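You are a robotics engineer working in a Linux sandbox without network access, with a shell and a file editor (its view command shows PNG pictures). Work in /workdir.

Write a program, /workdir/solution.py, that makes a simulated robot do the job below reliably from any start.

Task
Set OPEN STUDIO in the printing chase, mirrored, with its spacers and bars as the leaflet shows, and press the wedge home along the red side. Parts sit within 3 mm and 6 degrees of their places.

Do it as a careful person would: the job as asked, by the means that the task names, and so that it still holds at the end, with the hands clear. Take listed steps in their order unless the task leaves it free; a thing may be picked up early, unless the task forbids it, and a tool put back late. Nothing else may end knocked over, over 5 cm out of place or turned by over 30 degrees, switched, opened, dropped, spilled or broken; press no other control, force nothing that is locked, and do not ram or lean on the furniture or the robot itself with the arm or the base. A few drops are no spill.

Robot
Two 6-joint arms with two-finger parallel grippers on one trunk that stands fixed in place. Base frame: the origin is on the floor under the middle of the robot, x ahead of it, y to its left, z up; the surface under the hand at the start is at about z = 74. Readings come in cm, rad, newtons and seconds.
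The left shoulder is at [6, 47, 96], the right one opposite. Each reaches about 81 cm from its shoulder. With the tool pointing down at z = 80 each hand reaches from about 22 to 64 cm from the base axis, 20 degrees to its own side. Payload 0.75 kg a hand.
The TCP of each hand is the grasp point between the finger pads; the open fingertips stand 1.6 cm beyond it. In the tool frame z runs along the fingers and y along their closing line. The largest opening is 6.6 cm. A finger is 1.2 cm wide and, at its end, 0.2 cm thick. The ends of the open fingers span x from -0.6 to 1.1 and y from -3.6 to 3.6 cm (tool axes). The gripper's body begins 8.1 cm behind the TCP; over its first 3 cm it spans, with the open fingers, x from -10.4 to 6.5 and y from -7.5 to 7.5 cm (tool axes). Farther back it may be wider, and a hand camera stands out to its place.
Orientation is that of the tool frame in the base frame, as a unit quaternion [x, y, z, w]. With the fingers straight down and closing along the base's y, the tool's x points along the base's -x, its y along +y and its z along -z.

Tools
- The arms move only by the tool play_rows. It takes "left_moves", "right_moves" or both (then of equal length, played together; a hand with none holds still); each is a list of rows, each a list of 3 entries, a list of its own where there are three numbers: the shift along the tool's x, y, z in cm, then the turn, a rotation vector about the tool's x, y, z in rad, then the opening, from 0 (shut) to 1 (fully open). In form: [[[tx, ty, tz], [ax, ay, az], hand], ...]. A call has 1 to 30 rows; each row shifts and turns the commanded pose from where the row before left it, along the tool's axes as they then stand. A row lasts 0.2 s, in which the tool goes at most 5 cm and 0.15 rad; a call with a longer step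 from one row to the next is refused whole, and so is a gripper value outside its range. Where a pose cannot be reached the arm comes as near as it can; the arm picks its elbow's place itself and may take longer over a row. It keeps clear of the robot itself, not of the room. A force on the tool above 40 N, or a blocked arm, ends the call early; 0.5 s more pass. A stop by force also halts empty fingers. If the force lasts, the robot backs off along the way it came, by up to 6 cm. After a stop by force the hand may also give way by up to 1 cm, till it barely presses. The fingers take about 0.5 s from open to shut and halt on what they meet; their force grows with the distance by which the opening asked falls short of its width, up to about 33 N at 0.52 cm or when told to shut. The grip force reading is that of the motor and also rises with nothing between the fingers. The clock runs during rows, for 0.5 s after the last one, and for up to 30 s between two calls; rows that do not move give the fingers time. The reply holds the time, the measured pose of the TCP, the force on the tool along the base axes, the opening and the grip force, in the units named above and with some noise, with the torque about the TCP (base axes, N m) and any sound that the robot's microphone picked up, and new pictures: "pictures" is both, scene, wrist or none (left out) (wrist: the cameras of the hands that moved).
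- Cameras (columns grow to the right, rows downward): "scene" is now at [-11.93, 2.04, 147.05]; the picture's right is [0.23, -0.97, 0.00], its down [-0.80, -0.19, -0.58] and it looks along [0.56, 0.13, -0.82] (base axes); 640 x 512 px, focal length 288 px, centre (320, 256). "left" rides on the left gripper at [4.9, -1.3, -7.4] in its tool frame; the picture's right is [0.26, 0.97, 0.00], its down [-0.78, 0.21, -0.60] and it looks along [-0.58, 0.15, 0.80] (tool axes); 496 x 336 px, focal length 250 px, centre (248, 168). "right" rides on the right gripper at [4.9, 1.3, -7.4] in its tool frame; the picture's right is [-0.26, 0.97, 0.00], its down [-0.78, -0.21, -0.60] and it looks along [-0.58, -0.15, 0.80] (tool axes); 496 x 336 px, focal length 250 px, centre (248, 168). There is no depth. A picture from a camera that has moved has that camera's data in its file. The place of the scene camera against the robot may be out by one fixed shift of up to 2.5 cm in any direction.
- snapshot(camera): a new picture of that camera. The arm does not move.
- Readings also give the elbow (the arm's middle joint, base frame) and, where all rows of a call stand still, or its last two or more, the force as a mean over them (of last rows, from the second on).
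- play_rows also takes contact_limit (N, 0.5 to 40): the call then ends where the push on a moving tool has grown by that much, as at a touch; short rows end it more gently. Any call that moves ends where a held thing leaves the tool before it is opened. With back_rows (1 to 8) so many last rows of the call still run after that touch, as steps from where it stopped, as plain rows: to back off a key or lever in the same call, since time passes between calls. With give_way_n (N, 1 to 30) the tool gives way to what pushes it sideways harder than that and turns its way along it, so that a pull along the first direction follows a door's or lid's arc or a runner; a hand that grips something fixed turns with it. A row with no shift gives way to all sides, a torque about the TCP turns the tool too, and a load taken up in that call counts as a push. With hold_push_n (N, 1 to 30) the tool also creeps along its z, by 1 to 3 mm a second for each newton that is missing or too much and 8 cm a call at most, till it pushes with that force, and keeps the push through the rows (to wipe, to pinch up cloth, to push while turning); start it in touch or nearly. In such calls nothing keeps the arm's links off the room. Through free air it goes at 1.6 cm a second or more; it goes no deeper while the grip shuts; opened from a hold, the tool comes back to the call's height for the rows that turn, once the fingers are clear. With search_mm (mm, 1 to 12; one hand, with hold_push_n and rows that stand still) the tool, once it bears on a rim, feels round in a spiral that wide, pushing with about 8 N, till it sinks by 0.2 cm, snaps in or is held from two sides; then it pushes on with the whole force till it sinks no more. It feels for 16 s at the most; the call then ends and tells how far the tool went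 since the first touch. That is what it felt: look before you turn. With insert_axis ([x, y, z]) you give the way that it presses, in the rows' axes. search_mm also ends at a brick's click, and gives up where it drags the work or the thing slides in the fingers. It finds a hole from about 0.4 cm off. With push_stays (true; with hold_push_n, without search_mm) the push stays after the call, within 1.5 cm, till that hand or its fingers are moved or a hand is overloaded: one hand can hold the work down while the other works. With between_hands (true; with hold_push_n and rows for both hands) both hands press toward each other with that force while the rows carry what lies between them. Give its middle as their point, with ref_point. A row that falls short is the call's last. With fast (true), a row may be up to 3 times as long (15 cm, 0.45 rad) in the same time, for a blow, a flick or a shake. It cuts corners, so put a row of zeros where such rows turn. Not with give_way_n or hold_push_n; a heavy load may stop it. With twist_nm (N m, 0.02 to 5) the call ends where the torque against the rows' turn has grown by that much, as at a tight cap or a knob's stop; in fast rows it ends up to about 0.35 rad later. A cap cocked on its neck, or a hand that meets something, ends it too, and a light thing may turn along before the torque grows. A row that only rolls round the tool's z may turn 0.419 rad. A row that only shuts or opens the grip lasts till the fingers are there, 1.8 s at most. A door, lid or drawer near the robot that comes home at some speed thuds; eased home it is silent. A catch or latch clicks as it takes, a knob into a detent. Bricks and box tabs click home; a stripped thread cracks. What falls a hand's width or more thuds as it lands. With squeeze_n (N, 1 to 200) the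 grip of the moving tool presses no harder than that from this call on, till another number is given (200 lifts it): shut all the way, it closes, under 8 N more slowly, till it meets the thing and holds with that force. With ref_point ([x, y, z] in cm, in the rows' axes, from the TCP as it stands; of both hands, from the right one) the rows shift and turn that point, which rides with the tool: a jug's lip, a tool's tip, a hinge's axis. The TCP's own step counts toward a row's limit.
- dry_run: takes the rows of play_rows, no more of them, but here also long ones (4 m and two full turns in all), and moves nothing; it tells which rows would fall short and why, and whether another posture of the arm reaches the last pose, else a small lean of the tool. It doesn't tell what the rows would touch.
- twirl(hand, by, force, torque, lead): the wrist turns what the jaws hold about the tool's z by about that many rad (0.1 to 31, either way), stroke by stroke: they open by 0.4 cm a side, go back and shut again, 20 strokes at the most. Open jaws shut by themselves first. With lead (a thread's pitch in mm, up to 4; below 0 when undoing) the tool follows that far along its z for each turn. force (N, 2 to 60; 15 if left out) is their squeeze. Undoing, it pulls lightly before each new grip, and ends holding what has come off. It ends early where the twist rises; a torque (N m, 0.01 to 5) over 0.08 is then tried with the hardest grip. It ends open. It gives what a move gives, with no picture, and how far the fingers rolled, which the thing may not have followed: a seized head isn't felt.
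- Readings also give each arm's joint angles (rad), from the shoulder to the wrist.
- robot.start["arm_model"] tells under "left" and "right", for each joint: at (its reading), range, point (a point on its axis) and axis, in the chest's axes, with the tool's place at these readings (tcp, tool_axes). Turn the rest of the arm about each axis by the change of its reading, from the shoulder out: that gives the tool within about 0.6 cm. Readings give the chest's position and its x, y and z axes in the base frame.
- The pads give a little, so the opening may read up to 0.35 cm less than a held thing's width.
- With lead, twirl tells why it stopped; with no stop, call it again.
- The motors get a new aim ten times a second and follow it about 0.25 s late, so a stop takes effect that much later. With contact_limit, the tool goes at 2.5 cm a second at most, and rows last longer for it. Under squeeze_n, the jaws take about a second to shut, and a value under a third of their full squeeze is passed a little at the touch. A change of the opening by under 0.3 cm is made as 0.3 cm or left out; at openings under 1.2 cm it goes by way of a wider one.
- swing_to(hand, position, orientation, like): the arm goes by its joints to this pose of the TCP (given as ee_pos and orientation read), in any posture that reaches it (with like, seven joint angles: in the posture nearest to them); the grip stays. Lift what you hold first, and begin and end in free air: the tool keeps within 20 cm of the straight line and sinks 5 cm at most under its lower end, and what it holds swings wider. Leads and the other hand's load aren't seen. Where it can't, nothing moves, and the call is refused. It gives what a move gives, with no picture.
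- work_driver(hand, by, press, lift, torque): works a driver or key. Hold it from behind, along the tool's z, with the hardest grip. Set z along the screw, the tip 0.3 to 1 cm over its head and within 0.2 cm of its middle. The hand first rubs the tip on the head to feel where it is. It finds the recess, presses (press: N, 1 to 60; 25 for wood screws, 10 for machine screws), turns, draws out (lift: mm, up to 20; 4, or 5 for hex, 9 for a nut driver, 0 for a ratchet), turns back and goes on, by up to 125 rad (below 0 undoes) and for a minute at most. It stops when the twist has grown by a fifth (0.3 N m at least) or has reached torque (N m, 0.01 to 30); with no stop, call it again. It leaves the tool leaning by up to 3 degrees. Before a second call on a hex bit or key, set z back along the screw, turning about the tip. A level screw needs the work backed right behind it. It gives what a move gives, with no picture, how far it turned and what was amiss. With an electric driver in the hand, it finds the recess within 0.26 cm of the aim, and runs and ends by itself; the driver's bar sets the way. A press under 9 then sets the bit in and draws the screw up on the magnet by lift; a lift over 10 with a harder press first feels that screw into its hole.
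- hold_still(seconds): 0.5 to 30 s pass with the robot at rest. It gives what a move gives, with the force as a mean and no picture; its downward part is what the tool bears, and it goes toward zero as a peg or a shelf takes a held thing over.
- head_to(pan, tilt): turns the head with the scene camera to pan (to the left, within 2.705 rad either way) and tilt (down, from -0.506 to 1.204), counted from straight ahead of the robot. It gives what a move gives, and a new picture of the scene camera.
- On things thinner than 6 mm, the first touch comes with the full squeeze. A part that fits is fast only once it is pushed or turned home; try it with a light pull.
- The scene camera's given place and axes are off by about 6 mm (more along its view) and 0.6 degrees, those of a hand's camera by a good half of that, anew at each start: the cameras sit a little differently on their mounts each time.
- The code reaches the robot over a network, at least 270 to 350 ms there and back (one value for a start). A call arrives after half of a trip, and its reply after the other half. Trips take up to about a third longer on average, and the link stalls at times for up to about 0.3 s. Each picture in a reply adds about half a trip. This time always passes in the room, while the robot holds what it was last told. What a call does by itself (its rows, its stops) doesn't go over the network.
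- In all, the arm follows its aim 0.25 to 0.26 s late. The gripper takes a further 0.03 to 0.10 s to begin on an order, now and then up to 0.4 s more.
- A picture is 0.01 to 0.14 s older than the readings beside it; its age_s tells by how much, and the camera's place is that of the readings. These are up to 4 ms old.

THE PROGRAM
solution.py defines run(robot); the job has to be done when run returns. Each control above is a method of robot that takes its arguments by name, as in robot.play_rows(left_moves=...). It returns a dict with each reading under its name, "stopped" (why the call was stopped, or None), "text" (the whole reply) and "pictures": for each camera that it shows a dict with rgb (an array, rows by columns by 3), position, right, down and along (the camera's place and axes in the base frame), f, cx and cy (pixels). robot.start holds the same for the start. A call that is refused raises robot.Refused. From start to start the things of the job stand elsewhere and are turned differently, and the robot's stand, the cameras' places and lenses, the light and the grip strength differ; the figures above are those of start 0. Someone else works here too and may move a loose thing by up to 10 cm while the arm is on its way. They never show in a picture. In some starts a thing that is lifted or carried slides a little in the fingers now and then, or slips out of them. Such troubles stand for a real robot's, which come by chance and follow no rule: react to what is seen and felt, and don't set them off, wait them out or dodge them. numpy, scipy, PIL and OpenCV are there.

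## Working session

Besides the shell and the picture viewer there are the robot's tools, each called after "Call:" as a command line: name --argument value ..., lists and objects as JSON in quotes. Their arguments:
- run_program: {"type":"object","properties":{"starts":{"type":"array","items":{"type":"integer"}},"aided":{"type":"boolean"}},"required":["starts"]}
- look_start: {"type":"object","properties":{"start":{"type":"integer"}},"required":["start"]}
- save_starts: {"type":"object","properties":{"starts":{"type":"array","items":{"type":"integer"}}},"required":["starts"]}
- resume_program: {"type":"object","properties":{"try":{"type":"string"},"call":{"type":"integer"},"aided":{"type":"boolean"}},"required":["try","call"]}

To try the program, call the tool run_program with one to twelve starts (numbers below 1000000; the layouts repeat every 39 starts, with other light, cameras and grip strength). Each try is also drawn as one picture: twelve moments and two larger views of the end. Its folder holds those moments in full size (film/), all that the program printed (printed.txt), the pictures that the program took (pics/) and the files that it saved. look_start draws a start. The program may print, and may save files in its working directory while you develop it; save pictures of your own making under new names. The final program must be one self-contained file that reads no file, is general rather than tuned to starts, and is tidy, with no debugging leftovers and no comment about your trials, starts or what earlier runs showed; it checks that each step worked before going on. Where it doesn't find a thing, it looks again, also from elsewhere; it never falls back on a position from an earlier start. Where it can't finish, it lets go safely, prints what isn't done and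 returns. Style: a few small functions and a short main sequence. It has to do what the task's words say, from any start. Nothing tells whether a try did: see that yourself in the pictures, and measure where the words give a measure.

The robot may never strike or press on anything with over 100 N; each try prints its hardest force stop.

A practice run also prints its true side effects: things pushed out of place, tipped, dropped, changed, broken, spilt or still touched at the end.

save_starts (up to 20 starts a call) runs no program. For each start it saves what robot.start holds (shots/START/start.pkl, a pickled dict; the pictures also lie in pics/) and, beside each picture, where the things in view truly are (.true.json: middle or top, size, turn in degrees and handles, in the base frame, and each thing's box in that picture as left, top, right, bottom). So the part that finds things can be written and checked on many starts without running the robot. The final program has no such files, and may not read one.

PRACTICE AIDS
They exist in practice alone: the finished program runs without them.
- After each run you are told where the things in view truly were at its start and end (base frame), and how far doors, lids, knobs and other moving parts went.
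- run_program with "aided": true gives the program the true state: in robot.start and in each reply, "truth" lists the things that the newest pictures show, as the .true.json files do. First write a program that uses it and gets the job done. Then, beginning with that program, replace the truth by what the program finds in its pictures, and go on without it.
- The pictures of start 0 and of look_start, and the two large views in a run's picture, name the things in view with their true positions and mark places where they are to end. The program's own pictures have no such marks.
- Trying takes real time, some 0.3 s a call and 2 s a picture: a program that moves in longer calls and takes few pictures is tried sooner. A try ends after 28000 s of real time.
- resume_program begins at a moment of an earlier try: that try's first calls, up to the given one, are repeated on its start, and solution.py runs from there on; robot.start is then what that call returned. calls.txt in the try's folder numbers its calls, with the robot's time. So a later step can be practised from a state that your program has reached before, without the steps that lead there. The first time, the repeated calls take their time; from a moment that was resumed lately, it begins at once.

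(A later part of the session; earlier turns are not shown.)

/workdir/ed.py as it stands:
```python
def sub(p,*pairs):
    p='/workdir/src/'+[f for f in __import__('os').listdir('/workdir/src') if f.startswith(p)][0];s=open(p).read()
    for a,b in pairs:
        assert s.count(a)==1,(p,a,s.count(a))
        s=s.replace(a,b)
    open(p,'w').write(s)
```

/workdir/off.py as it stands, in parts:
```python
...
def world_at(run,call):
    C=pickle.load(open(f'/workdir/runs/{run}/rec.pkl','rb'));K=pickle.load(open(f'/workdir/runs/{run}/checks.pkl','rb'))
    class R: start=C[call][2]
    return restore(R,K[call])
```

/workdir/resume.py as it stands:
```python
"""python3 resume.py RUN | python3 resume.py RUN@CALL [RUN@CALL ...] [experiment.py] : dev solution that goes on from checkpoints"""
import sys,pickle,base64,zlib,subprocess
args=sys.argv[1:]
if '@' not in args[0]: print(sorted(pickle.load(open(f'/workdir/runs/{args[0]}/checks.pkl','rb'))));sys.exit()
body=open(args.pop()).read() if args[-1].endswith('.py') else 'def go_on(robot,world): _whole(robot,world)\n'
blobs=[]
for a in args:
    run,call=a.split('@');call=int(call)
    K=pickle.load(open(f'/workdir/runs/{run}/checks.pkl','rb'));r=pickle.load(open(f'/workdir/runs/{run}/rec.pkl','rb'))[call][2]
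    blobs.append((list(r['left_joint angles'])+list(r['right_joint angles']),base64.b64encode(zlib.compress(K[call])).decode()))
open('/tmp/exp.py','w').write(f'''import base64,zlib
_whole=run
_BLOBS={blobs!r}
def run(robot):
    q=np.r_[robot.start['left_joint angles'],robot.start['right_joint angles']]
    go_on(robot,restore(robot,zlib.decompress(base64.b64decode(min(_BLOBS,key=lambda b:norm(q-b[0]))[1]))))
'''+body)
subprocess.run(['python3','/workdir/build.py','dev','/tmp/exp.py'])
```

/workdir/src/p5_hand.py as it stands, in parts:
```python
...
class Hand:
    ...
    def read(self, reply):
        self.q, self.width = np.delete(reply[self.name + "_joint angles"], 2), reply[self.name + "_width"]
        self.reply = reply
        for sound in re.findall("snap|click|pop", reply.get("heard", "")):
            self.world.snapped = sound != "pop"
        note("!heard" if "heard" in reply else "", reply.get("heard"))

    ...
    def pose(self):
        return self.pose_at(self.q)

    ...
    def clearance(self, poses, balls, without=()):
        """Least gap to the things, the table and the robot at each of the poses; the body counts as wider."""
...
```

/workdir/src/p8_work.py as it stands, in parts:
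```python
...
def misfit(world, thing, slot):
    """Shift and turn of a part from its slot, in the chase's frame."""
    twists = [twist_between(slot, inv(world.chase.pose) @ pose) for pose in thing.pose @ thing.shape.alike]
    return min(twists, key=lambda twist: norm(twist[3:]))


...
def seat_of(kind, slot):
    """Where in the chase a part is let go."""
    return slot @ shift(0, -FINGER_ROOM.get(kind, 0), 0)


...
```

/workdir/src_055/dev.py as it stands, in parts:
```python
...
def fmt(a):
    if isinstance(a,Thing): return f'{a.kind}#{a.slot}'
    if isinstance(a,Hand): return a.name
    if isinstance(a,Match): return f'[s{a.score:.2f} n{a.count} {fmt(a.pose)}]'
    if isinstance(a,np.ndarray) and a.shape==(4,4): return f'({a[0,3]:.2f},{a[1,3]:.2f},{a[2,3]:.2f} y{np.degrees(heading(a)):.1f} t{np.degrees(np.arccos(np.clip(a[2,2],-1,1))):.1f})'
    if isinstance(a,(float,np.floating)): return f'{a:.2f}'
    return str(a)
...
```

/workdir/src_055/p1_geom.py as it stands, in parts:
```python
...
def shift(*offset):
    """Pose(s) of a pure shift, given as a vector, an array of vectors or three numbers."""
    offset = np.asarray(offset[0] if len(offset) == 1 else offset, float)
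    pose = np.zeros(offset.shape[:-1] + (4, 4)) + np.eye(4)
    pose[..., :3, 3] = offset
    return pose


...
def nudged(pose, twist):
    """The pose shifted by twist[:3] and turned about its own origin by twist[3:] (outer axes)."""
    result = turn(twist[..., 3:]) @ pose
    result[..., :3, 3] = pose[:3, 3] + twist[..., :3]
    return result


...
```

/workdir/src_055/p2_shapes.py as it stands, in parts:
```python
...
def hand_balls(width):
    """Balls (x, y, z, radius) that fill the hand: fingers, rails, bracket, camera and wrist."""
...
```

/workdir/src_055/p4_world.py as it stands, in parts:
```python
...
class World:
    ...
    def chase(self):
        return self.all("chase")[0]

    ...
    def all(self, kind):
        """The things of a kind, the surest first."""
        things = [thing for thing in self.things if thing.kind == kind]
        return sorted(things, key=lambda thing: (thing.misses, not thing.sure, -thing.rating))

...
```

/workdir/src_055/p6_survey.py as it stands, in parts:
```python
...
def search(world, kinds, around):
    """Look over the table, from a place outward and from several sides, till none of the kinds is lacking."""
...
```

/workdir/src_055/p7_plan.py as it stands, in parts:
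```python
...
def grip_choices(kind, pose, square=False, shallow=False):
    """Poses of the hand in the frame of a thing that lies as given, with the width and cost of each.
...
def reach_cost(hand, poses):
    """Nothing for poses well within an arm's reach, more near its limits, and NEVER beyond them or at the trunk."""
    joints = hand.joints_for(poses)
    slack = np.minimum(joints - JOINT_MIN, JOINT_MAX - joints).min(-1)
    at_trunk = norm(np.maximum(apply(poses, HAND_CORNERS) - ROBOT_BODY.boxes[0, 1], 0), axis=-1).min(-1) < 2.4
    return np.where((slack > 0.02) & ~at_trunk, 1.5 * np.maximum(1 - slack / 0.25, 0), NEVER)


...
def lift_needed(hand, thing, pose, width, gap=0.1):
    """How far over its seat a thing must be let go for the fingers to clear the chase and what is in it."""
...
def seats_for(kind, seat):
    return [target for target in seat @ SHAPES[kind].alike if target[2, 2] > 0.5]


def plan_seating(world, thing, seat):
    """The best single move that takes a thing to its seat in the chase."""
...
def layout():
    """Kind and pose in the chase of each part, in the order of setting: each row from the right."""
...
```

```bash
cd /workdir && grep '!\| take ' runs/058_start325/log.txt | cut -c1-190 | sed -n '1,80p'
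```

```text
  50 !chase (52.48,3.04,74.80 y-90.0 t0.2) (37.00,3.03,74.80 y-90.0 t0.2)
  80 !chase (37.06,3.19,74.80 y-89.9 t0.3) (37.00,3.03,74.80 y-90.0 t0.2)
  94 take spacer#20 1.80 1.67 (0.38,0.13,1.78 y90.1 t179.4)
  96 !gauge spacer#20 1.67 1.80 1.67
 106 take spacer#20 3.40 3.29 (0.59,-0.14,1.92 y-179.7 t165.0)
 122 !examine spacer#20 0.98 0.97 [-0.09 -0.01  0.12 -0.01  0.02  0.  ]
 122 !set spacer#20 right 1.55 [-0.21 -0.17  0.06  0.   -0.    0.01] True true(-0.2,-0.1,0.0 y1 t0) ch[37.0, 3.9]-90
 130 take O#7 3.40 3.29 (0.30,-0.08,1.74 y0.0 t164.8)
 144 !examine O#7 0.80 0.80 [ 0.04 -0.01  0.12 -0.01  0.01  0.  ]
 144 !set O#7 left 0.73 [-0.24 -0.13  0.11  0.   -0.   -0.01] True true(-0.2,-0.1,0.1 y-1 t0) ch[37.0, 3.9]-90
 150 take P#12 3.40 3.29 (0.26,0.03,1.70 y0.1 t172.2)
 165 !examine P#12 0.81 0.81 [ 0.   -0.01  0.03  0.01  0.01  0.  ]
 165 !set P#12 left 0.88 [-0.32 -0.24  0.06  0.    0.    0.  ] True true(-0.2,-0.2,0.1 y0 t0) ch[37.0, 3.9]-90
 172 take E#4 3.40 0.00 (0.53,-0.10,1.57 y-179.9 t179.4)
 174 !trouble the fingers missed the E 
 186 take E#4 3.40 3.31 (0.44,-0.03,1.93 y0.1 t179.6)
 202 !examine E#4 0.84 0.82 [-0.01  0.02  0.06 -0.01  0.02  0.  ]
 202 !set E#4 left 0.45 [-0.33 -0.25  0.06  0.   -0.    0.01] True true(-0.3,-0.2,0.1 y1 t0) ch[37.0, 3.9]-90
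 214 take N#9 3.40 3.29 (0.36,0.18,1.95 y179.7 t179.8)
 232 !examine N#9 0.82 0.80 [ 0.11 -0.    0.1  -0.   -0.02  0.  ]
 232 !set N#9 left 0.30 [-0.33 -0.16  0.08  0.   -0.    0.  ] True true(-0.2,-0.1,0.1 y0 t0) ch[37.0, 3.9]-90
 244 take spacer#16 1.80 1.67 (0.31,-0.14,1.92 y89.9 t179.6)
 246 !gauge spacer#16 1.67 1.80 1.67
 248 !stage spacer#16 (46.57,-20.71,75.65 y-0.5 t0.0) right 3.52 (40.96,-24.97,74.95 y-0.5 t0.0)
 254 take spacer#16 1.80 1.69 (0.27,-0.03,1.94 y90.3 t179.6)
 269 take spacer#16 1.80 1.69 (0.38,0.08,1.91 y89.9 t179.2)
 271 !gauge spacer#16 1.69 1.80 1.69
 273 !stage spacer#16 (40.93,-24.81,74.85 y-1.0 t0.0) right 3.37 (37.46,-28.47,74.95 y-1.0 t0.0)
 280 take spacer#16 1.80 1.69 (0.38,-0.01,1.89 y89.8 t179.8)
 295 take spacer#16 1.80 1.67 (0.33,-0.09,1.88 y90.1 t179.6)
 297 !gauge spacer#16 1.67 1.80 1.67
 299 !stage spacer#16 (37.36,-28.54,74.85 y-2.4 t0.0) right 3.37 (40.96,-24.97,74.95 y-2.4 t0.0)
 306 take spacer#16 1.80 1.69 (0.26,-0.10,1.87 y90.1 t179.5)
 321 take spacer#16 1.80 1.67 (0.30,-0.08,1.75 y90.4 t179.7)
 323 !gauge spacer#16 1.67 1.80 1.67
 325 !stage spacer#16 (40.95,-25.01,74.85 y-2.4 t0.0) right 3.41 (40.96,-31.97,74.95 y87.6 t0.0)
 331 take spacer#16 1.80 1.69 (0.28,0.02,1.81 y89.8 t179.8)
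 346 take spacer#16 1.80 1.67 (0.34,-0.01,1.75 y90.1 t179.9)
 348 !gauge spacer#16 1.69 1.80 1.67
 350 !stage spacer#16 (41.11,-31.94,74.85 y89.7 t0.0) right 3.39 (37.46,-28.47,74.95 y179.7 t0.0)
 359 take spacer#16 1.80 1.69 (0.42,-0.06,1.77 y90.3 t179.5)
 375 take spacer#16 1.80 1.69 (0.43,0.00,1.89 y89.8 t179.4)
 377 !gauge spacer#16 1.69 1.80 1.69
 379 !stage spacer#16 (37.44,-28.58,74.85 y-179.1 t0.0) right 3.34 (33.96,-24.97,74.95 y90.9 t0.0)
 385 take spacer#16 1.80 1.69 (0.30,-0.08,1.75 y89.5 t179.6)
 402 take spacer#16 1.80 1.69 (0.24,0.04,1.87 y90.1 t179.4)
 404 !gauge spacer#16 1.69 1.80 1.69
 406 !stage spacer#16 (33.86,-25.00,74.85 y90.7 t0.0) right 3.37 (37.46,-28.47,74.95 y-179.3 t0.0)
 413 take spacer#16 1.80 1.69 (0.28,0.03,1.93 y90.0 t179.5)
 429 take spacer#16 1.80 1.69 (0.36,-0.02,1.75 y90.2 t179.8)
 431 !gauge spacer#16 1.69 1.80 1.69
 433 !stage spacer#16 (37.63,-28.45,74.85 y-179.1 t0.0) right 3.34 (33.96,-24.97,74.95 y135.9 t0.0)
 440 take spacer#16 1.80 1.67 (0.35,-0.15,1.91 y90.3 t179.5)
 456 take spacer#16 1.80 1.67 (0.25,0.01,1.74 y89.7 t179.7)
 458 !gauge spacer#16 1.67 1.80 1.67
 460 !stage spacer#16 (33.86,-24.84,74.85 y136.4 t0.0) right 3.38 (37.46,-28.47,74.95 y136.4 t0.0)
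 468 take spacer#16 1.80 1.69 (0.29,0.02,1.83 y89.9 t179.6)
 483 take spacer#16 1.80 1.69 (0.37,-0.02,1.87 y89.7 t179.6)
 485 !gauge spacer#16 1.69 1.80 1.69
 487 !stage spacer#16 (37.70,-28.46,74.85 y136.0 t0.0) right 3.36 (33.96,-24.97,74.95 y-89.0 t0.0)
 494 take spacer#16 1.80 1.67 (0.27,-0.03,1.90 y89.9 t179.3)
 509 take spacer#16 1.80 1.67 (0.43,-0.02,1.80 y89.7 t179.9)
 511 !gauge spacer#16 1.67 1.80 1.67
 513 !stage spacer#16 (33.72,-25.15,74.85 y-89.2 t0.0) right 3.40 (37.46,-28.47,74.95 y45.8 t0.0)
 519 take spacer#16 1.80 1.69 (0.39,0.01,1.79 y90.1 t179.5)
 534 take spacer#16 1.80 1.69 (0.28,0.05,1.80 y89.7 t179.9)
 536 !gauge spacer#16 1.67 1.80 1.69
 538 !stage spacer#16 (37.33,-28.61,74.85 y47.7 t0.0) right 3.28 (40.96,-24.97,74.95 y-177.3 t0.0)
 547 take spacer#16 1.80 1.69 (0.29,0.01,1.84 y89.9 t179.7)
 556 !failed Traceback (most recent call last):
 558 !chase (37.35,3.29,74.87 y-90.2 t0.3) (51.96,3.03,74.80 y-90.0 t0.2)
 589 !chase (51.85,3.14,74.80 y-90.1 t0.2) (51.96,3.03,74.80 y-90.0 t0.2)
```

```bash
cd /workdir && grep '!\| take ' runs/058_start329/log.txt | cut -c1-170 | grep -v "examine\|!press " | sed -n '1,200p' | grep -B3 -A2 "trouble"; grep '!' runs/058_start321/log.txt | cut -c1-170 | sed -n '/^ 32[0-9]/,/^ 56[0-9]/p' | head -50
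```

```text
 210 !set O#6 left 0.50 [-0.09 -0.07  0.09  0.   -0.    0.  ] True true(-0.0,-0.1,0.1 y0 t0) ch[36.3, 4.1]-89
 220 take P#14 3.40 3.27 (0.36,0.00,1.93 y180.0 t172.8)
 240 !set P#14 left 0.35 [-0.13 -0.13  0.08  0.    0.    0.  ] True true(-0.1,-0.2,0.1 y0 t0) ch[36.3, 4.1]-89
 249 !trouble the left hand has met something 
 258 take E#4 3.40 3.27 (0.27,0.03,1.94 y-180.0 t179.6)
 272 !set E#4 left 4.74 [-0.19 -0.14  0.08 -0.   -0.    0.  ] True true(-0.1,-0.1,0.1 y0 t0) ch[36.3, 4.1]-89
--
 310 take spacer#21 3.40 3.27 (0.29,-0.07,1.81 y-0.0 t179.3)
 327 take spacer#21 1.80 1.67 (0.36,-0.11,1.91 y90.0 t179.4)
 329 !gauge spacer#21 1.67 1.80 1.67
 343 !trouble the left hand has met something 
 354 take spacer#21 1.80 1.70 (0.30,-0.13,1.76 y90.2 t179.7)
 356 !gauge spacer#21 1.67 1.80 1.70
--
 537 !set U#7 left 1.35 [-0.14 -0.54  0.07 -0.    0.   -0.01] True true(-0.0,-0.5,0.1 y-1 t0) ch[36.3, 4.1]-89
 549 take D#11 3.40 3.27 (0.32,0.01,1.93 y-179.8 t179.6)
 568 !set D#11 left 1.35 [-0.12 -0.16  0.07 -0.    0.   -0.  ] True true(-0.1,-0.2,0.1 y0 t0) ch[36.4, 4.1]-89
 578 !trouble the left hand has met something 
 578 !stage I#13 (67.61,30.73,75.12 y-1.1 t0.1) left 3.53 (55.52,43.15,75.25 y-46.1 t0.0)
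 593 !trouble the left hand has met something 
 593 !stage I#13 (67.60,30.73,75.12 y-1.1 t0.1) left 4.24 (55.52,43.15,75.25 y-1.1 t0.0)
 607 take I#13 1.30 1.19 (0.56,-0.09,1.98 y90.3 t147.0)
--
 753 !foot 0.00 (-0.05,0.08,1.02 y-180.0 t165.4)
 759 !foot 0.00 (0.01,-0.04,0.87 y-180.0 t164.9)
 763 take wedge#19 1.40 0.00 (0.48,0.02,2.15 y179.7 t165.0)
 765 !trouble the fingers missed the wedge 
 770 !trouble the wedge is not where it was 
 772 !stage wedge#19 (53.11,-14.96,76.30 y90.1 t26.6) right 3.61 (41.52,-16.35,75.45 y89.8 t0.0)
 782 !foot 0.00 (-4.52,-0.01,1.87 y0.1 t142.9)
--
 800 !foot 0.00 (-4.58,-0.16,0.90 y-0.5 t142.9)
 804 !foot 0.00 (-4.59,-0.07,0.81 y-0.6 t143.2)
 807 take wedge#19 1.40 0.00 (3.44,0.07,4.79 y0.2 t142.3)
 809 !trouble the fingers missed the wedge 
 821 take wedge#20 2.70 2.62 (4.84,0.00,1.64 y-0.0 t90.1)
 822 !handover (52.42,-15.12,79.10 y82.8 t83.3) right 2.68 (-4.85,1.58,0.00 y-0.0 t90.0) (38.00,-11.31,78.50 y-172.1 t35.0)
 825 !taking (37.80,-11.20,78.52 y-171.3 t35.9) left 0.41 (0.35,0.00,2.04 y180.0 t180.0)
 837 !trouble the left hand has met something 
 855 take wedge#20 2.70 2.59 (4.85,-0.10,1.58 y179.7 t90.3)
 856 !handover (35.03,-12.97,78.39 y-45.6 t90.7) right 1.03 (4.85,1.58,0.00 y-180.0 t90.0) (33.00,-11.33,78.50 y-165.2 t35.0)
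 324 !cut short stopped in row 18 (right hand): the held thing left the tool; the commanded pose is now the measured one []
 324 !trouble the right arm was stopped: stopped in row 18 (right hand): the held thing left the tool; the commanded pose is now the measured one 
 324 !dropped bar#18 (40.51,3.90,79.78 y90.2 t5.6)
 326 !resync [ 0.   -0.03  0.   -0.   -0.    0.  ]
 373 !earlier O#10 3 [-0.1  -0.23  0.1   0.    0.   -0.  ]
 375 !stage bar#18 (42.86,2.05,77.52 y88.9 t2.1) left 0.92 (35.07,24.73,74.95 y-91.1 t0.0)
 391 !stage spacer#16 (43.87,9.67,75.19 y-90.9 t0.1) left 5.53 (45.57,35.23,74.95 y179.1 t0.0)
 399 !cut short stopped in row 4 (left hand): the held thing left the tool; the commanded pose is now the measured one []
 399 !trouble the left arm was stopped: stopped in row 4 (left hand): the held thing left the tool; the commanded pose is now the measured one 
 399 !dropped spacer#16 (43.95,9.47,78.82 y-90.8 t0.5)
 400 !stage N#6 (44.19,7.31,75.56 y-90.2 t0.1) left 2.28 (42.07,35.23,75.25 y-45.2 t0.0)
 401 !resync [ 0.01 -0.03 -0.   -0.    0.    0.01]
 417 !stage spacer#16 (43.91,9.66,75.10 y-90.3 t8.0) left 5.55 (35.07,35.23,74.95 y-90.2 t0.0)
 420 !trouble no room for the fingers beside the spacer 
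 420 !stage E#5 (44.17,4.85,75.55 y-89.8 t0.1) left 3.14 (35.07,38.73,75.25 y-134.8 t0.0)
 436 !stage spacer#16 (43.92,9.09,74.93 y-89.4 t2.8) left 6.93 (45.57,42.23,74.95 y135.6 t0.0)
 453 !stage P#14 (44.16,2.56,75.54 y-89.6 t0.2) left 3.29 (52.57,10.73,75.25 y-89.6 t0.0)
 496 !examine O#10 0.76 0.76 [-0.02 -0.01  0.13 -0.01  0.01  0.  ]
 496 !set O#10 left 3.05 [-0.17 -0.25  0.08  0.   -0.   -0.  ] True true(-0.2,-0.1,0.1 y0 t0) ch[40.4, 3.9]-90
 516 !examine P#14 0.78 0.78 [-0.01 -0.02  0.14 -0.01  0.01 -0.  ]
 516 !set P#14 left 1.10 [-0.17 -0.13  0.08  0.   -0.   -0.01] True true(-0.1,-0.0,0.1 y0 t0) ch[40.4, 3.9]-90
 541 !examine E#5 0.79 0.79 [ 0.01 -0.01  0.09 -0.   -0.02  0.  ]
 541 !set E#5 left 0.50 [-0.17 -0.1   0.07  0.   -0.    0.  ] True true(-0.2,-0.0,0.1 y1 t0) ch[40.4, 3.9]-90
 569 !examine N#6 0.79 0.79 [-0.01 -0.09  0.16 -0.06 -0.   -0.  ]
```

```bash
cd /workdir && export OMP_NUM_THREADS=1 && cat off.py | head -70 && python3 resume.py 058_start325
```

```text
"""offline helpers: exec the source parts, load recorded runs"""
import sys,glob,pickle,json,time,cv2,numpy as np
sys.path.insert(0,'/workdir');import build
exec(compile(build.source()+open('/workdir/src/dev.py').read(),'sol','exec'))
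def load(run):
    run=run if run.startswith('/') else '/workdir/runs/'+run
    calls=pickle.load(open(run+'/rec.pkl','rb'));files={n:sorted(glob.glob(f'{run}/pics/*_{n}.png'),key=lambda f:int(f.split('/')[-1].split('_')[0])) for n in ('left','right','scene')}
    for name,kw,r in calls:
        for n,p in r['pictures'].items():
            p['file']=files[n].pop(0)
    return calls
class Lazy(dict):
    def __missing__(s,k):
        if k=='rgb': return cv2.imread(s['file'])[...,::-1].copy()
        raise KeyError(k)
def reply(c):
    r=dict(c[2]);r['pictures']={n:Lazy(p) for n,p in r['pictures'].items()};return r
class Fake:
    def __init__(s,calls): s.start=reply(calls[0])
def draw(picture,placed,scale=2,colour=(0,255,0),base=None):
    im=base if base is not None else cv2.resize(np.uint8(np.clip(picture.image,0,255))[...,::-1],None,fx=scale,fy=scale,interpolation=cv2.INTER_CUBIC).copy()
    for k,(sh,pose) in enumerate(placed):
        pts,_,_=edge_points(picture,sh,pose,placed[:k]+placed[k+1:],3)
        for p in picture.project(apply(pose,pts)): cv2.circle(im,tuple(int(v) for v in (p+.5)*scale),1,colour,-1)
    return im
def tile(ims,cols,path):
    ims=list(ims)+[ims[0]*0]*(-len(ims)%cols);cv2.imwrite(path,np.vstack([np.hstack(ims[i:i+cols]) for i in range(0,len(ims),cols)]))
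def pictures(run):
    calls=load(run);robot=Fake(calls);world=World(robot);hands={h.name:h for h in world.hands};out=[]
    for n,h in hands.items(): h.study(robot.start['pictures'][n])
    for k,c in enumerate(calls):
        if not c[2]['pictures'] or k==0: continue
        r=reply(c);n=list(r['pictures'])[0];h=hands[n];h.read(r);p=h.study(r['pictures'][n])
        ray=p.pose[:3,:3]@(0,-.22,.975);p.aimed=p.eye+ray*(75-p.eye[2])/ray[2];out.append(p)
    return out
def zoom(p,shape,pose,others=(),size=380,raw=False):
    pts,sp,to=edge_points(p,shape,pose,list(others));px,nm=edge_pixels(p,pose,pts,sp);off,st=edge_offsets(p,px,nm,to,2)
    c=p.project(apply(pose,shape.corners));lo,hi=c.min(0),c.max(0);mid=(lo+hi)/2;s=size/((hi-lo).max()+14)
    A=np.array([[s,0,size/2-s*mid[0]],[0,s,size/2-s*mid[1]]]);im=cv2.warpAffine(np.uint8(np.clip(p.image,0,255))[...,::-1].copy(),A,(size,size),flags=cv2.INTER_CUBIC)
    if not raw:
        for q,o,t in zip(px,off,st): cv2.circle(im,tuple(int(round(v)) for v in A@np.r_[q,1]),1,(255,0,255) if t<.25 else (0,255,0) if abs(o)<.9 else (255,255,0),-1)
    return im
class Run:
    def __init__(s,run):
        s.name=run;s.calls=load(run);s.snaps={n['call']:n for n in pickle.load(open(f'/workdir/runs/{run}/snaps.pkl','rb'))}
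    def picture(s,call,before=False):
        n=s.snaps[call];hp=n['hand_before' if before else 'hand_pose'];p=Picture(reply(s.calls[call])['pictures'][n['hand']],hp@n['mount']);p.mask_fingers(hp,n['width']);p.sort_colours(n['wood']);return p
    def things(s,call,before=False):
        n=s.snaps[call];g=n['grasp_before' if before else 'grasp']
        return [(k,sl,(n['hand_before' if before else 'hand_pose']@g if h and g is not None else P),h,pl) for k,sl,P,h,pl in n['before' if before else 'things']]
    def overlay(s,call,scale=1,raw=False):
        p=s.picture(call);im=draw(p,[] if raw else [(SHAPES[k],P) for k,_,P,_,_ in s.things(call)],scale);cv2.putText(im,str(call),(4,14),0,.5,(0,255,255),1);return im
def world_at(run,call):
    C=pickle.load(open(f'/workdir/runs/{run}/rec.pkl','rb'));K=pickle.load(open(f'/workdir/runs/{run}/checks.pkl','rb'))
    class R: start=C[call][2]
    return restore(R,K[call])
[80, 98, 122, 144, 165, 174, 176, 202, 232, 248, 263, 273, 289, 299, 315, 325, 340, 350, 368, 379, 394, 406, 422, 433, 449, 460, 477, 487, 503, 513, 529, 538]
```

```bash
cd /workdir && export OMP_NUM_THREADS=1 && cat > t_seat.py <<'E'
from off import *
np.set_printoptions(precision=2,suppress=True,linewidth=150)
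for call in (248,273,350,538):
    w=world_at('058_start325',call);sp=[t for t in w.all('spacer') if not t.placed][0];kind,slot=layout()[5]
    print(call,'chase',fmt(w.chase.pose),[ (t.kind,misfit(w,t,s)[[0,1,2,5]].round(2)) for t,(_,s) in zip(w.forme,layout())][-2:])
    seat=w.chase.pose@seat_of(kind,slot);m=plan_seating(w,sp,seat);print(' cost',m.cost,m.hand and m.hand.name)
    grips,widths,costs=grip_choices(kind,sp.pose,True)
    h=w.hands[1]
    for g,wd,c in sorted(zip(grips,widths,costs),key=lambda r:r[2])[:14]:
        for target in seats_for(kind,seat)[:1]:
            lifts=np.array([.1,.3,.5,.7,.95,1.2]);poses=shift(np.outer(lifts,Z))@target@g
            print('  ',fmt(g),round(c,2),np.round(reach_cost(h,target@g),1),lift_needed(h,sp,target@g,wd),h.clearance(poses,hand_balls(wd+.3),[sp]),h.clearance(poses,hand_balls(wd+.7),[sp]))
    if call==273: break
E
python3 t_seat.py
```

```text
248 chase (37.24,3.32,74.87 y-90.3 t0.3) [('E', array([-0.27, -0.23,  0.07,  0.01])), ('N', array([-0.33, -0.16,  0.08,  0.  ]))]
 cost 1000 None
   (0.35,0.00,1.83 y180.0 t180.0) 0.0 1000.0 1000 [-0.05  0.03  0.03  0.05  0.09  0.17] [-0.05  0.15  0.21  0.21  0.21  0.25]
   (-0.35,0.00,1.83 y-0.0 t180.0) 0.0 1000.0 1000 [-0.05  0.03  0.03  0.05  0.09  0.17] [-0.05  0.15  0.21  0.21  0.21  0.25]
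   (0.14,0.00,1.87 y180.0 t172.5) 0.05 1000.0 1000 [-0.11  0.03  0.03  0.09  0.09  0.21] [-0.11  0.09  0.21  0.21  0.21  0.3 ]
   (-0.55,0.00,1.78 y-0.0 t172.5) 0.05 1000.0 1000 [-0.11  0.07  0.07  0.09  0.09  0.21] [-0.11  0.09  0.21  0.21  0.21  0.3 ]
   (0.55,0.00,1.78 y180.0 t172.5) 0.05 1000.0 1000 [-0.11  0.03  0.03  0.03  0.09  0.12] [-0.11  0.09  0.21  0.21  0.21  0.23]
   (-0.14,0.00,1.87 y-0.0 t172.5) 0.05 1000.0 1000 [-0.11  0.03  0.03  0.03  0.09  0.12] [-0.11  0.09  0.21  0.21  0.21  0.23]
   (-0.07,0.00,1.87 y180.0 t165.0) 0.2 1000.0 0.6000000000000002 [-0.16  0.02  0.08  0.1   0.11  0.23] [-0.18  0.02  0.22  0.22  0.22  0.35]
   (-0.75,0.00,1.69 y-0.0 t165.0) 0.2 1000.0 0.45000000000000007 [-0.16  0.02  0.1   0.1   0.11  0.23] [-0.18  0.02  0.22  0.22  0.22  0.35]
   (0.75,0.00,1.69 y180.0 t165.0) 0.2 1000.0 0.9500000000000003 [-0.16  0.02  0.03  0.03  0.1   0.11] [-0.18  0.02  0.22  0.22  0.22  0.22]
   (0.07,0.00,1.87 y-0.0 t165.0) 0.2 1000.0 0.9500000000000003 [-0.16  0.02  0.03  0.03  0.1   0.11] [-0.18  0.02  0.22  0.22  0.22  0.22]
   (-0.28,0.00,1.85 y180.0 t157.5) 0.45 1000.0 0.5000000000000001 [-0.16 -0.04  0.12  0.12  0.15  0.26] [-0.24 -0.04  0.16  0.23  0.24  0.4 ]
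   (-0.93,0.00,1.58 y-0.0 t157.5) 0.45 1000.0 0.5000000000000001 [-0.16 -0.04  0.12  0.12  0.15  0.26] [-0.24 -0.04  0.16  0.23  0.24  0.4 ]
   (0.93,0.00,1.58 y180.0 t157.5) 0.45 1000.0 1000 [-0.16 -0.04  0.03  0.03  0.04  0.13] [-0.24 -0.04  0.16  0.23  0.23  0.23]
   (0.28,0.00,1.85 y-0.0 t157.5) 0.45 1000.0 1000 [-0.16 -0.04  0.03  0.03  0.05  0.13] [-0.24 -0.04  0.16  0.23  0.23  0.23]
273 chase (37.26,3.36,74.87 y-90.3 t0.3) [('E', array([-0.27, -0.23,  0.07,  0.01])), ('N', array([-0.33, -0.16,  0.08,  0.  ]))]
 cost 1000 None
   (0.35,0.00,1.83 y180.0 t180.0) 0.0 1000.0 1000 [-0.05  0.03  0.03  0.05  0.09  0.17] [-0.05  0.15  0.21  0.21  0.21  0.25]
   (-0.35,0.00,1.83 y-0.0 t180.0) 0.0 1000.0 1000 [-0.05  0.03  0.03  0.05  0.09  0.17] [-0.05  0.15  0.21  0.21  0.21  0.25]
   (0.14,0.00,1.87 y180.0 t172.5) 0.05 1000.0 1000 [-0.11  0.03  0.03  0.09  0.09  0.21] [-0.11  0.09  0.21  0.21  0.21  0.3 ]
   (-0.55,0.00,1.78 y-0.0 t172.5) 0.05 1000.0 1000 [-0.11  0.07  0.07  0.09  0.09  0.21] [-0.11  0.09  0.21  0.21  0.21  0.3 ]
   (0.55,0.00,1.78 y180.0 t172.5) 0.05 1000.0 1000 [-0.11  0.03  0.03  0.03  0.09  0.12] [-0.11  0.09  0.21  0.21  0.21  0.23]
   (-0.14,0.00,1.87 y-0.0 t172.5) 0.05 1000.0 1000 [-0.11  0.03  0.03  0.03  0.09  0.12] [-0.11  0.09  0.21  0.21  0.21  0.23]
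   (-0.07,0.00,1.87 y180.0 t165.0) 0.2 1000.0 0.6000000000000002 [-0.16  0.02  0.08  0.1   0.11  0.23] [-0.18  0.02  0.22  0.22  0.22  0.35]
   (-0.75,0.00,1.69 y-0.0 t165.0) 0.2 1000.0 0.45000000000000007 [-0.16  0.02  0.1   0.1   0.11  0.23] [-0.18  0.02  0.22  0.22  0.22  0.35]
   (0.75,0.00,1.69 y180.0 t165.0) 0.2 1000.0 0.9500000000000003 [-0.16  0.02  0.03  0.03  0.1   0.11] [-0.18  0.02  0.22  0.22  0.22  0.22]
   (0.07,0.00,1.87 y-0.0 t165.0) 0.2 1000.0 0.9500000000000003 [-0.16  0.02  0.03  0.03  0.1   0.11] [-0.18  0.02  0.22  0.22  0.22  0.22]
   (-0.28,0.00,1.85 y180.0 t157.5) 0.45 1000.0 0.5000000000000001 [-0.16 -0.04  0.12  0.12  0.15  0.26] [-0.24 -0.04  0.16  0.23  0.24  0.4 ]
   (-0.93,0.00,1.58 y-0.0 t157.5) 0.45 1000.0 0.5000000000000001 [-0.16 -0.04  0.12  0.12  0.15  0.26] [-0.24 -0.04  0.16  0.23  0.24  0.4 ]
   (0.93,0.00,1.58 y180.0 t157.5) 0.45 1000.0 1000 [-0.16 -0.04  0.03  0.03  0.04  0.13] [-0.24 -0.04  0.16  0.23  0.23  0.23]
   (0.28,0.00,1.85 y-0.0 t157.5) 0.45 1000.0 1000 [-0.16 -0.04  0.03  0.03  0.05  0.13] [-0.24 -0.04  0.16  0.23  0.23  0.23]
```

```bash
cd /workdir && export OMP_NUM_THREADS=1 && PYTHONPATH=. python3 - <<'E'
from ed import sub
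sub('p7',('''    """How far over its seat a thing must be let go for the fingers to clear the chase and what is in it."""
    lifts = np.arange(0.1, 1.5 if thing.kind == "bar" else 1, 0.05)
    poses = shift(np.outer(lifts, Z)) @ pose
''','''    """How far over its seat a thing must be let go for the fingers to clear the chase and what is in it.

    A neighbour that stands out into the seat is pushed along, so the thing is taken as standing beside it.
    """
    world, lifts = hand.world, np.arange(0.1, 1.5 if thing.kind == "bar" else 1, 0.05)
    overlap = min(misfit(world, world.forme[-1], layout()[len(world.forme) - 1][1])[0], 0) if world.forme else 0
    poses = shift(np.outer(lifts, Z) + overlap * world.chase.pose[:3, 0]) @ pose
'''))
E
cat > t_seat.py <<'E'
from off import *
np.set_printoptions(precision=2,suppress=True,linewidth=150)
for call in (248,273):
  for dx,dy,da in ((0,0,0),(0,-.3,0),(-.4,0,0),(-.7,-.5,0),(0,-.2,.1),(0,-.2,-.1),(.3,-.4,0),(.3,-.4,.15),(.3,-.4,-.15)):
    w=world_at('058_start325',call);sp=[t for t in w.all('spacer') if not t.placed][0];kind,slot=layout()[5]
    N=w.forme[-1];N.pose=nudged(N.pose,np.r_[w.chase.pose[:3,:3]@(dx,dy,0),0,0,da])
    seat=w.chase.pose@seat_of(kind,slot);t=time.time();m=plan_seating(w,sp,seat)
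    print(call,misfit(w,N,layout()[4][1])[[0,1,5]],'cost %.2f'%m.cost,m.hand and (m.hand.name,fmt(m.grip),round(lift_needed(m.hand,sp,m.target@m.grip,m.width),2)),'%.1fs'%(time.time()-t))
E
python3 t_seat.py; grep -B12 "met something" runs/058_start329/log.txt | grep "settled\|met some" | tr '\n' ';' ; python3 - <<'E'
import glob,numpy as np
for d in sorted(glob.glob('/workdir/runs/058*')):
    s=np.array([float(l.split()[2]) for l in open(d+'/log.txt') if ' settled ' in l]);print(d[-8:],len(s),np.round(np.percentile(s,[50,90,100]),2))
E
```

```text
248 [-0.33 -0.16  0.  ] cost 6.64 ('right', '(-1.10,0.00,1.45 y-0.0 t150.0)', np.float64(0.85)) 0.3s
248 [-0.33 -0.46  0.  ] cost 1000.00 None 0.3s
248 [-0.73 -0.16  0.  ] cost 6.64 ('right', '(-1.10,0.00,1.45 y-0.0 t150.0)', np.float64(0.85)) 0.3s
248 [-1.03 -0.66  0.  ] cost 1000.00 None 0.3s
248 [-0.33 -0.36  0.1 ] cost 1000.00 None 0.3s
248 [-0.33 -0.36 -0.1 ] cost 1000.00 None 0.3s
248 [-0.03 -0.56  0.  ] cost 1000.00 None 0.3s
248 [-0.03 -0.56  0.15] cost 1000.00 None 0.3s
248 [-0.03 -0.56 -0.15] cost 1000.00 None 0.3s
273 [-0.33 -0.16  0.  ] cost 6.01 ('right', '(1.10,0.00,1.45 y180.0 t150.0)', np.float64(0.85)) 0.4s
273 [-0.33 -0.46  0.  ] cost 1000.00 None 0.3s
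273 [-0.73 -0.16  0.  ] cost 6.01 ('right', '(1.10,0.00,1.45 y180.0 t150.0)', np.float64(0.85)) 0.4s
273 [-1.03 -0.66  0.  ] cost 1000.00 None 0.3s
273 [-0.33 -0.36  0.1 ] cost 1000.00 None 0.4s
273 [-0.33 -0.36 -0.1 ] cost 1000.00 None 0.3s
273 [-0.03 -0.56  0.  ] cost 1000.00 None 0.3s
273 [-0.03 -0.56  0.15] cost 1000.00 None 0.3s
273 [-0.03 -0.56 -0.15] cost 1000.00 None 0.3s
 248 settled 0.44; 249 !trouble the left hand has met something ; 323 settled 0.08; 326 settled 0.12; 342 settled 0.47; 343 !trouble the left hand has met something ; 577 settled 0.37; 578 !trouble the left hand has met something ; 586 settled 0.11; 592 settled 0.39; 593 !trouble the left hand has met something ; 830 settled 0.09; 836 settled 0.41; 837 !trouble the left hand has met something ;start318 84 [0.08 0.12 0.26]
start319 79 [0.08 0.11 0.16]
start320 82 [0.09 0.11 0.18]
start321 121 [0.08 0.11 0.2 ]
start322 78 [0.08 0.11 0.25]
start323 83 [0.09 0.12 0.34]
start324 82 [0.08 0.11 0.42]
start325 75 [0.08 0.11 0.12]
start326 80 [0.08 0.11 0.21]
start327 95 [0.08 0.13 0.25]
start328 83 [0.08 0.12 0.21]
start329 109 [0.09 0.12 0.47]
```

```bash
cd /workdir && export OMP_NUM_THREADS=1 && python3 - <<'E'
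import glob,re,collections,numpy as np
rows=[]
for d in sorted(glob.glob('runs/04[4-9]*')+glob.glob('runs/05*')):
    try: L=open(d+'/log.txt').read().split('\n')
    except: continue
    S=[l for l in L if '!set ' in l]
    for a,b in zip(S,S[1:]):
        if ' N#' in a and 'spacer' in b:
            n=[float(x) for x in re.search(r'\[([^\]]*)\]',a)[1].split()];m=[float(x) for x in re.search(r'\[([^\]]*)\]',b)[1].split()]
            rows.append((b.split()[3],float(b.split()[4]),n[0],n[1],m[0],m[1],m[2],d[5:]))
for h in('left','right'):
    R=np.array([r[1:7] for r in rows if r[0]==h]);print(h,len(R));print(np.round(np.percentile(R,[0,5,50,95,100],axis=0),2))
print([r for r in rows if r[1]>5 or r[6]>.3])
E
cat > t_seat.py <<'E'
from off import *
np.set_printoptions(precision=2,suppress=True,linewidth=150)
for call in (273,):
  for dx,dy,da in ((0,0,0),(0,-.3,0),(-.4,0,0),(-.7,-.5,0),(0,-.2,.1),(0,-.2,-.1),(.3,-.4,0),(.3,-.4,.15),(.3,-.4,-.15)):
    w=world_at('058_start325',call);sp=[t for t in w.all('spacer') if not t.placed][0];kind,slot=layout()[5]
    sp.pose=shift(28,18,74.85)
    N=w.forme[-1];N.pose=nudged(N.pose,np.r_[w.chase.pose[:3,:3]@(dx,dy,0),0,0,da])
    seat=w.chase.pose@seat_of(kind,slot);out=[]
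    for forme in (w.forme,[]):
        w.forme=forme;m=plan_seating(w,sp,seat)
        out+=['cost %.2f'%m.cost,m.hand and (m.hand.name,fmt(m.grip),round(float(lift_needed(m.hand,sp,m.target@m.grip,m.width)),2))]
    print(call,misfit(w,N,layout()[4][1])[[0,1,5]],*out)
E
python3 t_seat.py
```

```text
left 76
[[ 1.05 -0.48 -0.29 -0.26 -0.79  0.  ]
 [ 1.05 -0.36 -0.23 -0.24 -0.62  0.  ]
 [ 1.7  -0.19 -0.12 -0.18 -0.24  0.03]
 [ 3.74 -0.14 -0.06 -0.09 -0.1   0.05]
 [ 5.17 -0.11 -0.05 -0.03  0.09  0.53]]
right 40
[[ 1.55 -0.36 -0.29 -0.24 -0.97  0.01]
 [ 1.8  -0.28 -0.23 -0.24 -0.53  0.01]
 [ 4.61 -0.18 -0.12 -0.13 -0.32  0.03]
 [ 6.21 -0.14 -0.08 -0.07 -0.17  0.08]
 [ 6.39 -0.13 -0.05 -0.07 -0.12  0.86]]
[('right', 5.63, -0.17, -0.19, -0.08, -0.37, 0.04, '044_start111'), ('right', 6.21, -0.27, -0.21, -0.21, -0.21, 0.03, '044_start80'), ('left', 5.17, -0.25, -0.23, -0.05, -0.25, 0.02, '045_start111'), ('left', 1.55, -0.2, -0.1, -0.25, 0.09, 0.53, '045_start136'), ('right', 6.16, -0.24, -0.15, -0.22, -0.3, 0.03, '045_start142'), ('right', 5.11, -0.16, -0.08, -0.15, -0.32, 0.02, '050_start208'), ('right', 6.39, -0.17, -0.16, -0.08, -0.46, 0.03, '052_start227'), ('right', 6.22, -0.18, -0.13, -0.08, -0.24, 0.03, '053_start236'), ('right', 5.9, -0.15, -0.12, -0.17, -0.37, 0.04, '053_start259'), ('right', 5.6, -0.18, -0.1, -0.24, -0.34, 0.74, '054_start275'), ('right', 5.34, -0.16, -0.12, -0.09, -0.17, 0.04, '054_start277'), ('right', 5.17, -0.15, -0.08, -0.18, -0.33, 0.03, '054_start278'), ('right', 3.88, -0.35, -0.29, -0.13, -0.5, 0.86, '054_start281'), ('right', 5.95, -0.2, -0.13, -0.09, -0.97, 0.02, '056_start298'), ('right', 5.77, -0.14, -0.06, -0.11, -0.45, 0.05, '056_start303'), ('right', 5.59, -0.19, -0.12, -0.17, -0.28, 0.04, '056_start305'), ('right', 5.29, -0.14, -0.11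, -0.22, -0.28, 0.02, '058_start324'), ('right', 5.81, -0.36, -0.2, -0.14, -0.41, 0.03, '058_start327')]
273 [-0.33 -0.16  0.  ] cost 1.05 ('left', '(0.35,0.00,1.83 y180.0 t180.0)', 0.35) cost 1.55 ('left', '(0.75,0.00,1.69 y180.0 t165.0)', 0.45)
273 [-0.33 -0.46  0.  ] cost 1.05 ('left', '(0.35,0.00,1.83 y180.0 t180.0)', 0.35) cost 2.06 ('left', '(-0.06,0.00,1.87 y180.0 t172.5)', 0.4)
273 [-0.73 -0.16  0.  ] cost 1.05 ('left', '(0.35,0.00,1.83 y180.0 t180.0)', 0.35) cost 3.65 ('left', '(1.10,0.00,1.45 y180.0 t150.0)', 0.95)
273 [-1.03 -0.66  0.  ] cost 1.05 ('left', '(0.35,0.00,1.83 y180.0 t180.0)', 0.35) cost 1000.00 None
273 [-0.33 -0.36  0.1 ] cost 1.05 ('left', '(0.35,0.00,1.83 y180.0 t180.0)', 0.35) cost 1.45 ('left', '(0.14,0.00,1.87 y180.0 t172.5)', 0.4)
273 [-0.33 -0.36 -0.1 ] cost 1.20 ('left', '(0.35,0.00,1.83 y180.0 t180.0)', 0.4) cost 2.15 ('left', '(0.95,0.00,1.69 y180.0 t165.0)', 0.45)
273 [-0.03 -0.56  0.  ] cost 1.05 ('left', '(0.35,0.00,1.83 y180.0 t180.0)', 0.35) cost 1.20 ('left', '(0.35,0.00,1.83 y180.0 t180.0)', 0.4)
273 [-0.03 -0.56  0.15] cost 1.05 ('left', '(0.35,0.00,1.83 y180.0 t180.0)', 0.35) cost 1.05 ('left', '(0.35,0.00,1.83 y180.0 t180.0)', 0.35)
273 [-0.03 -0.56 -0.15] cost 1.55 ('left', '(0.75,0.00,1.69 y180.0 t165.0)', 0.45) cost 1.55 ('left', '(0.75,0.00,1.69 y180.0 t165.0)', 0.45)
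```

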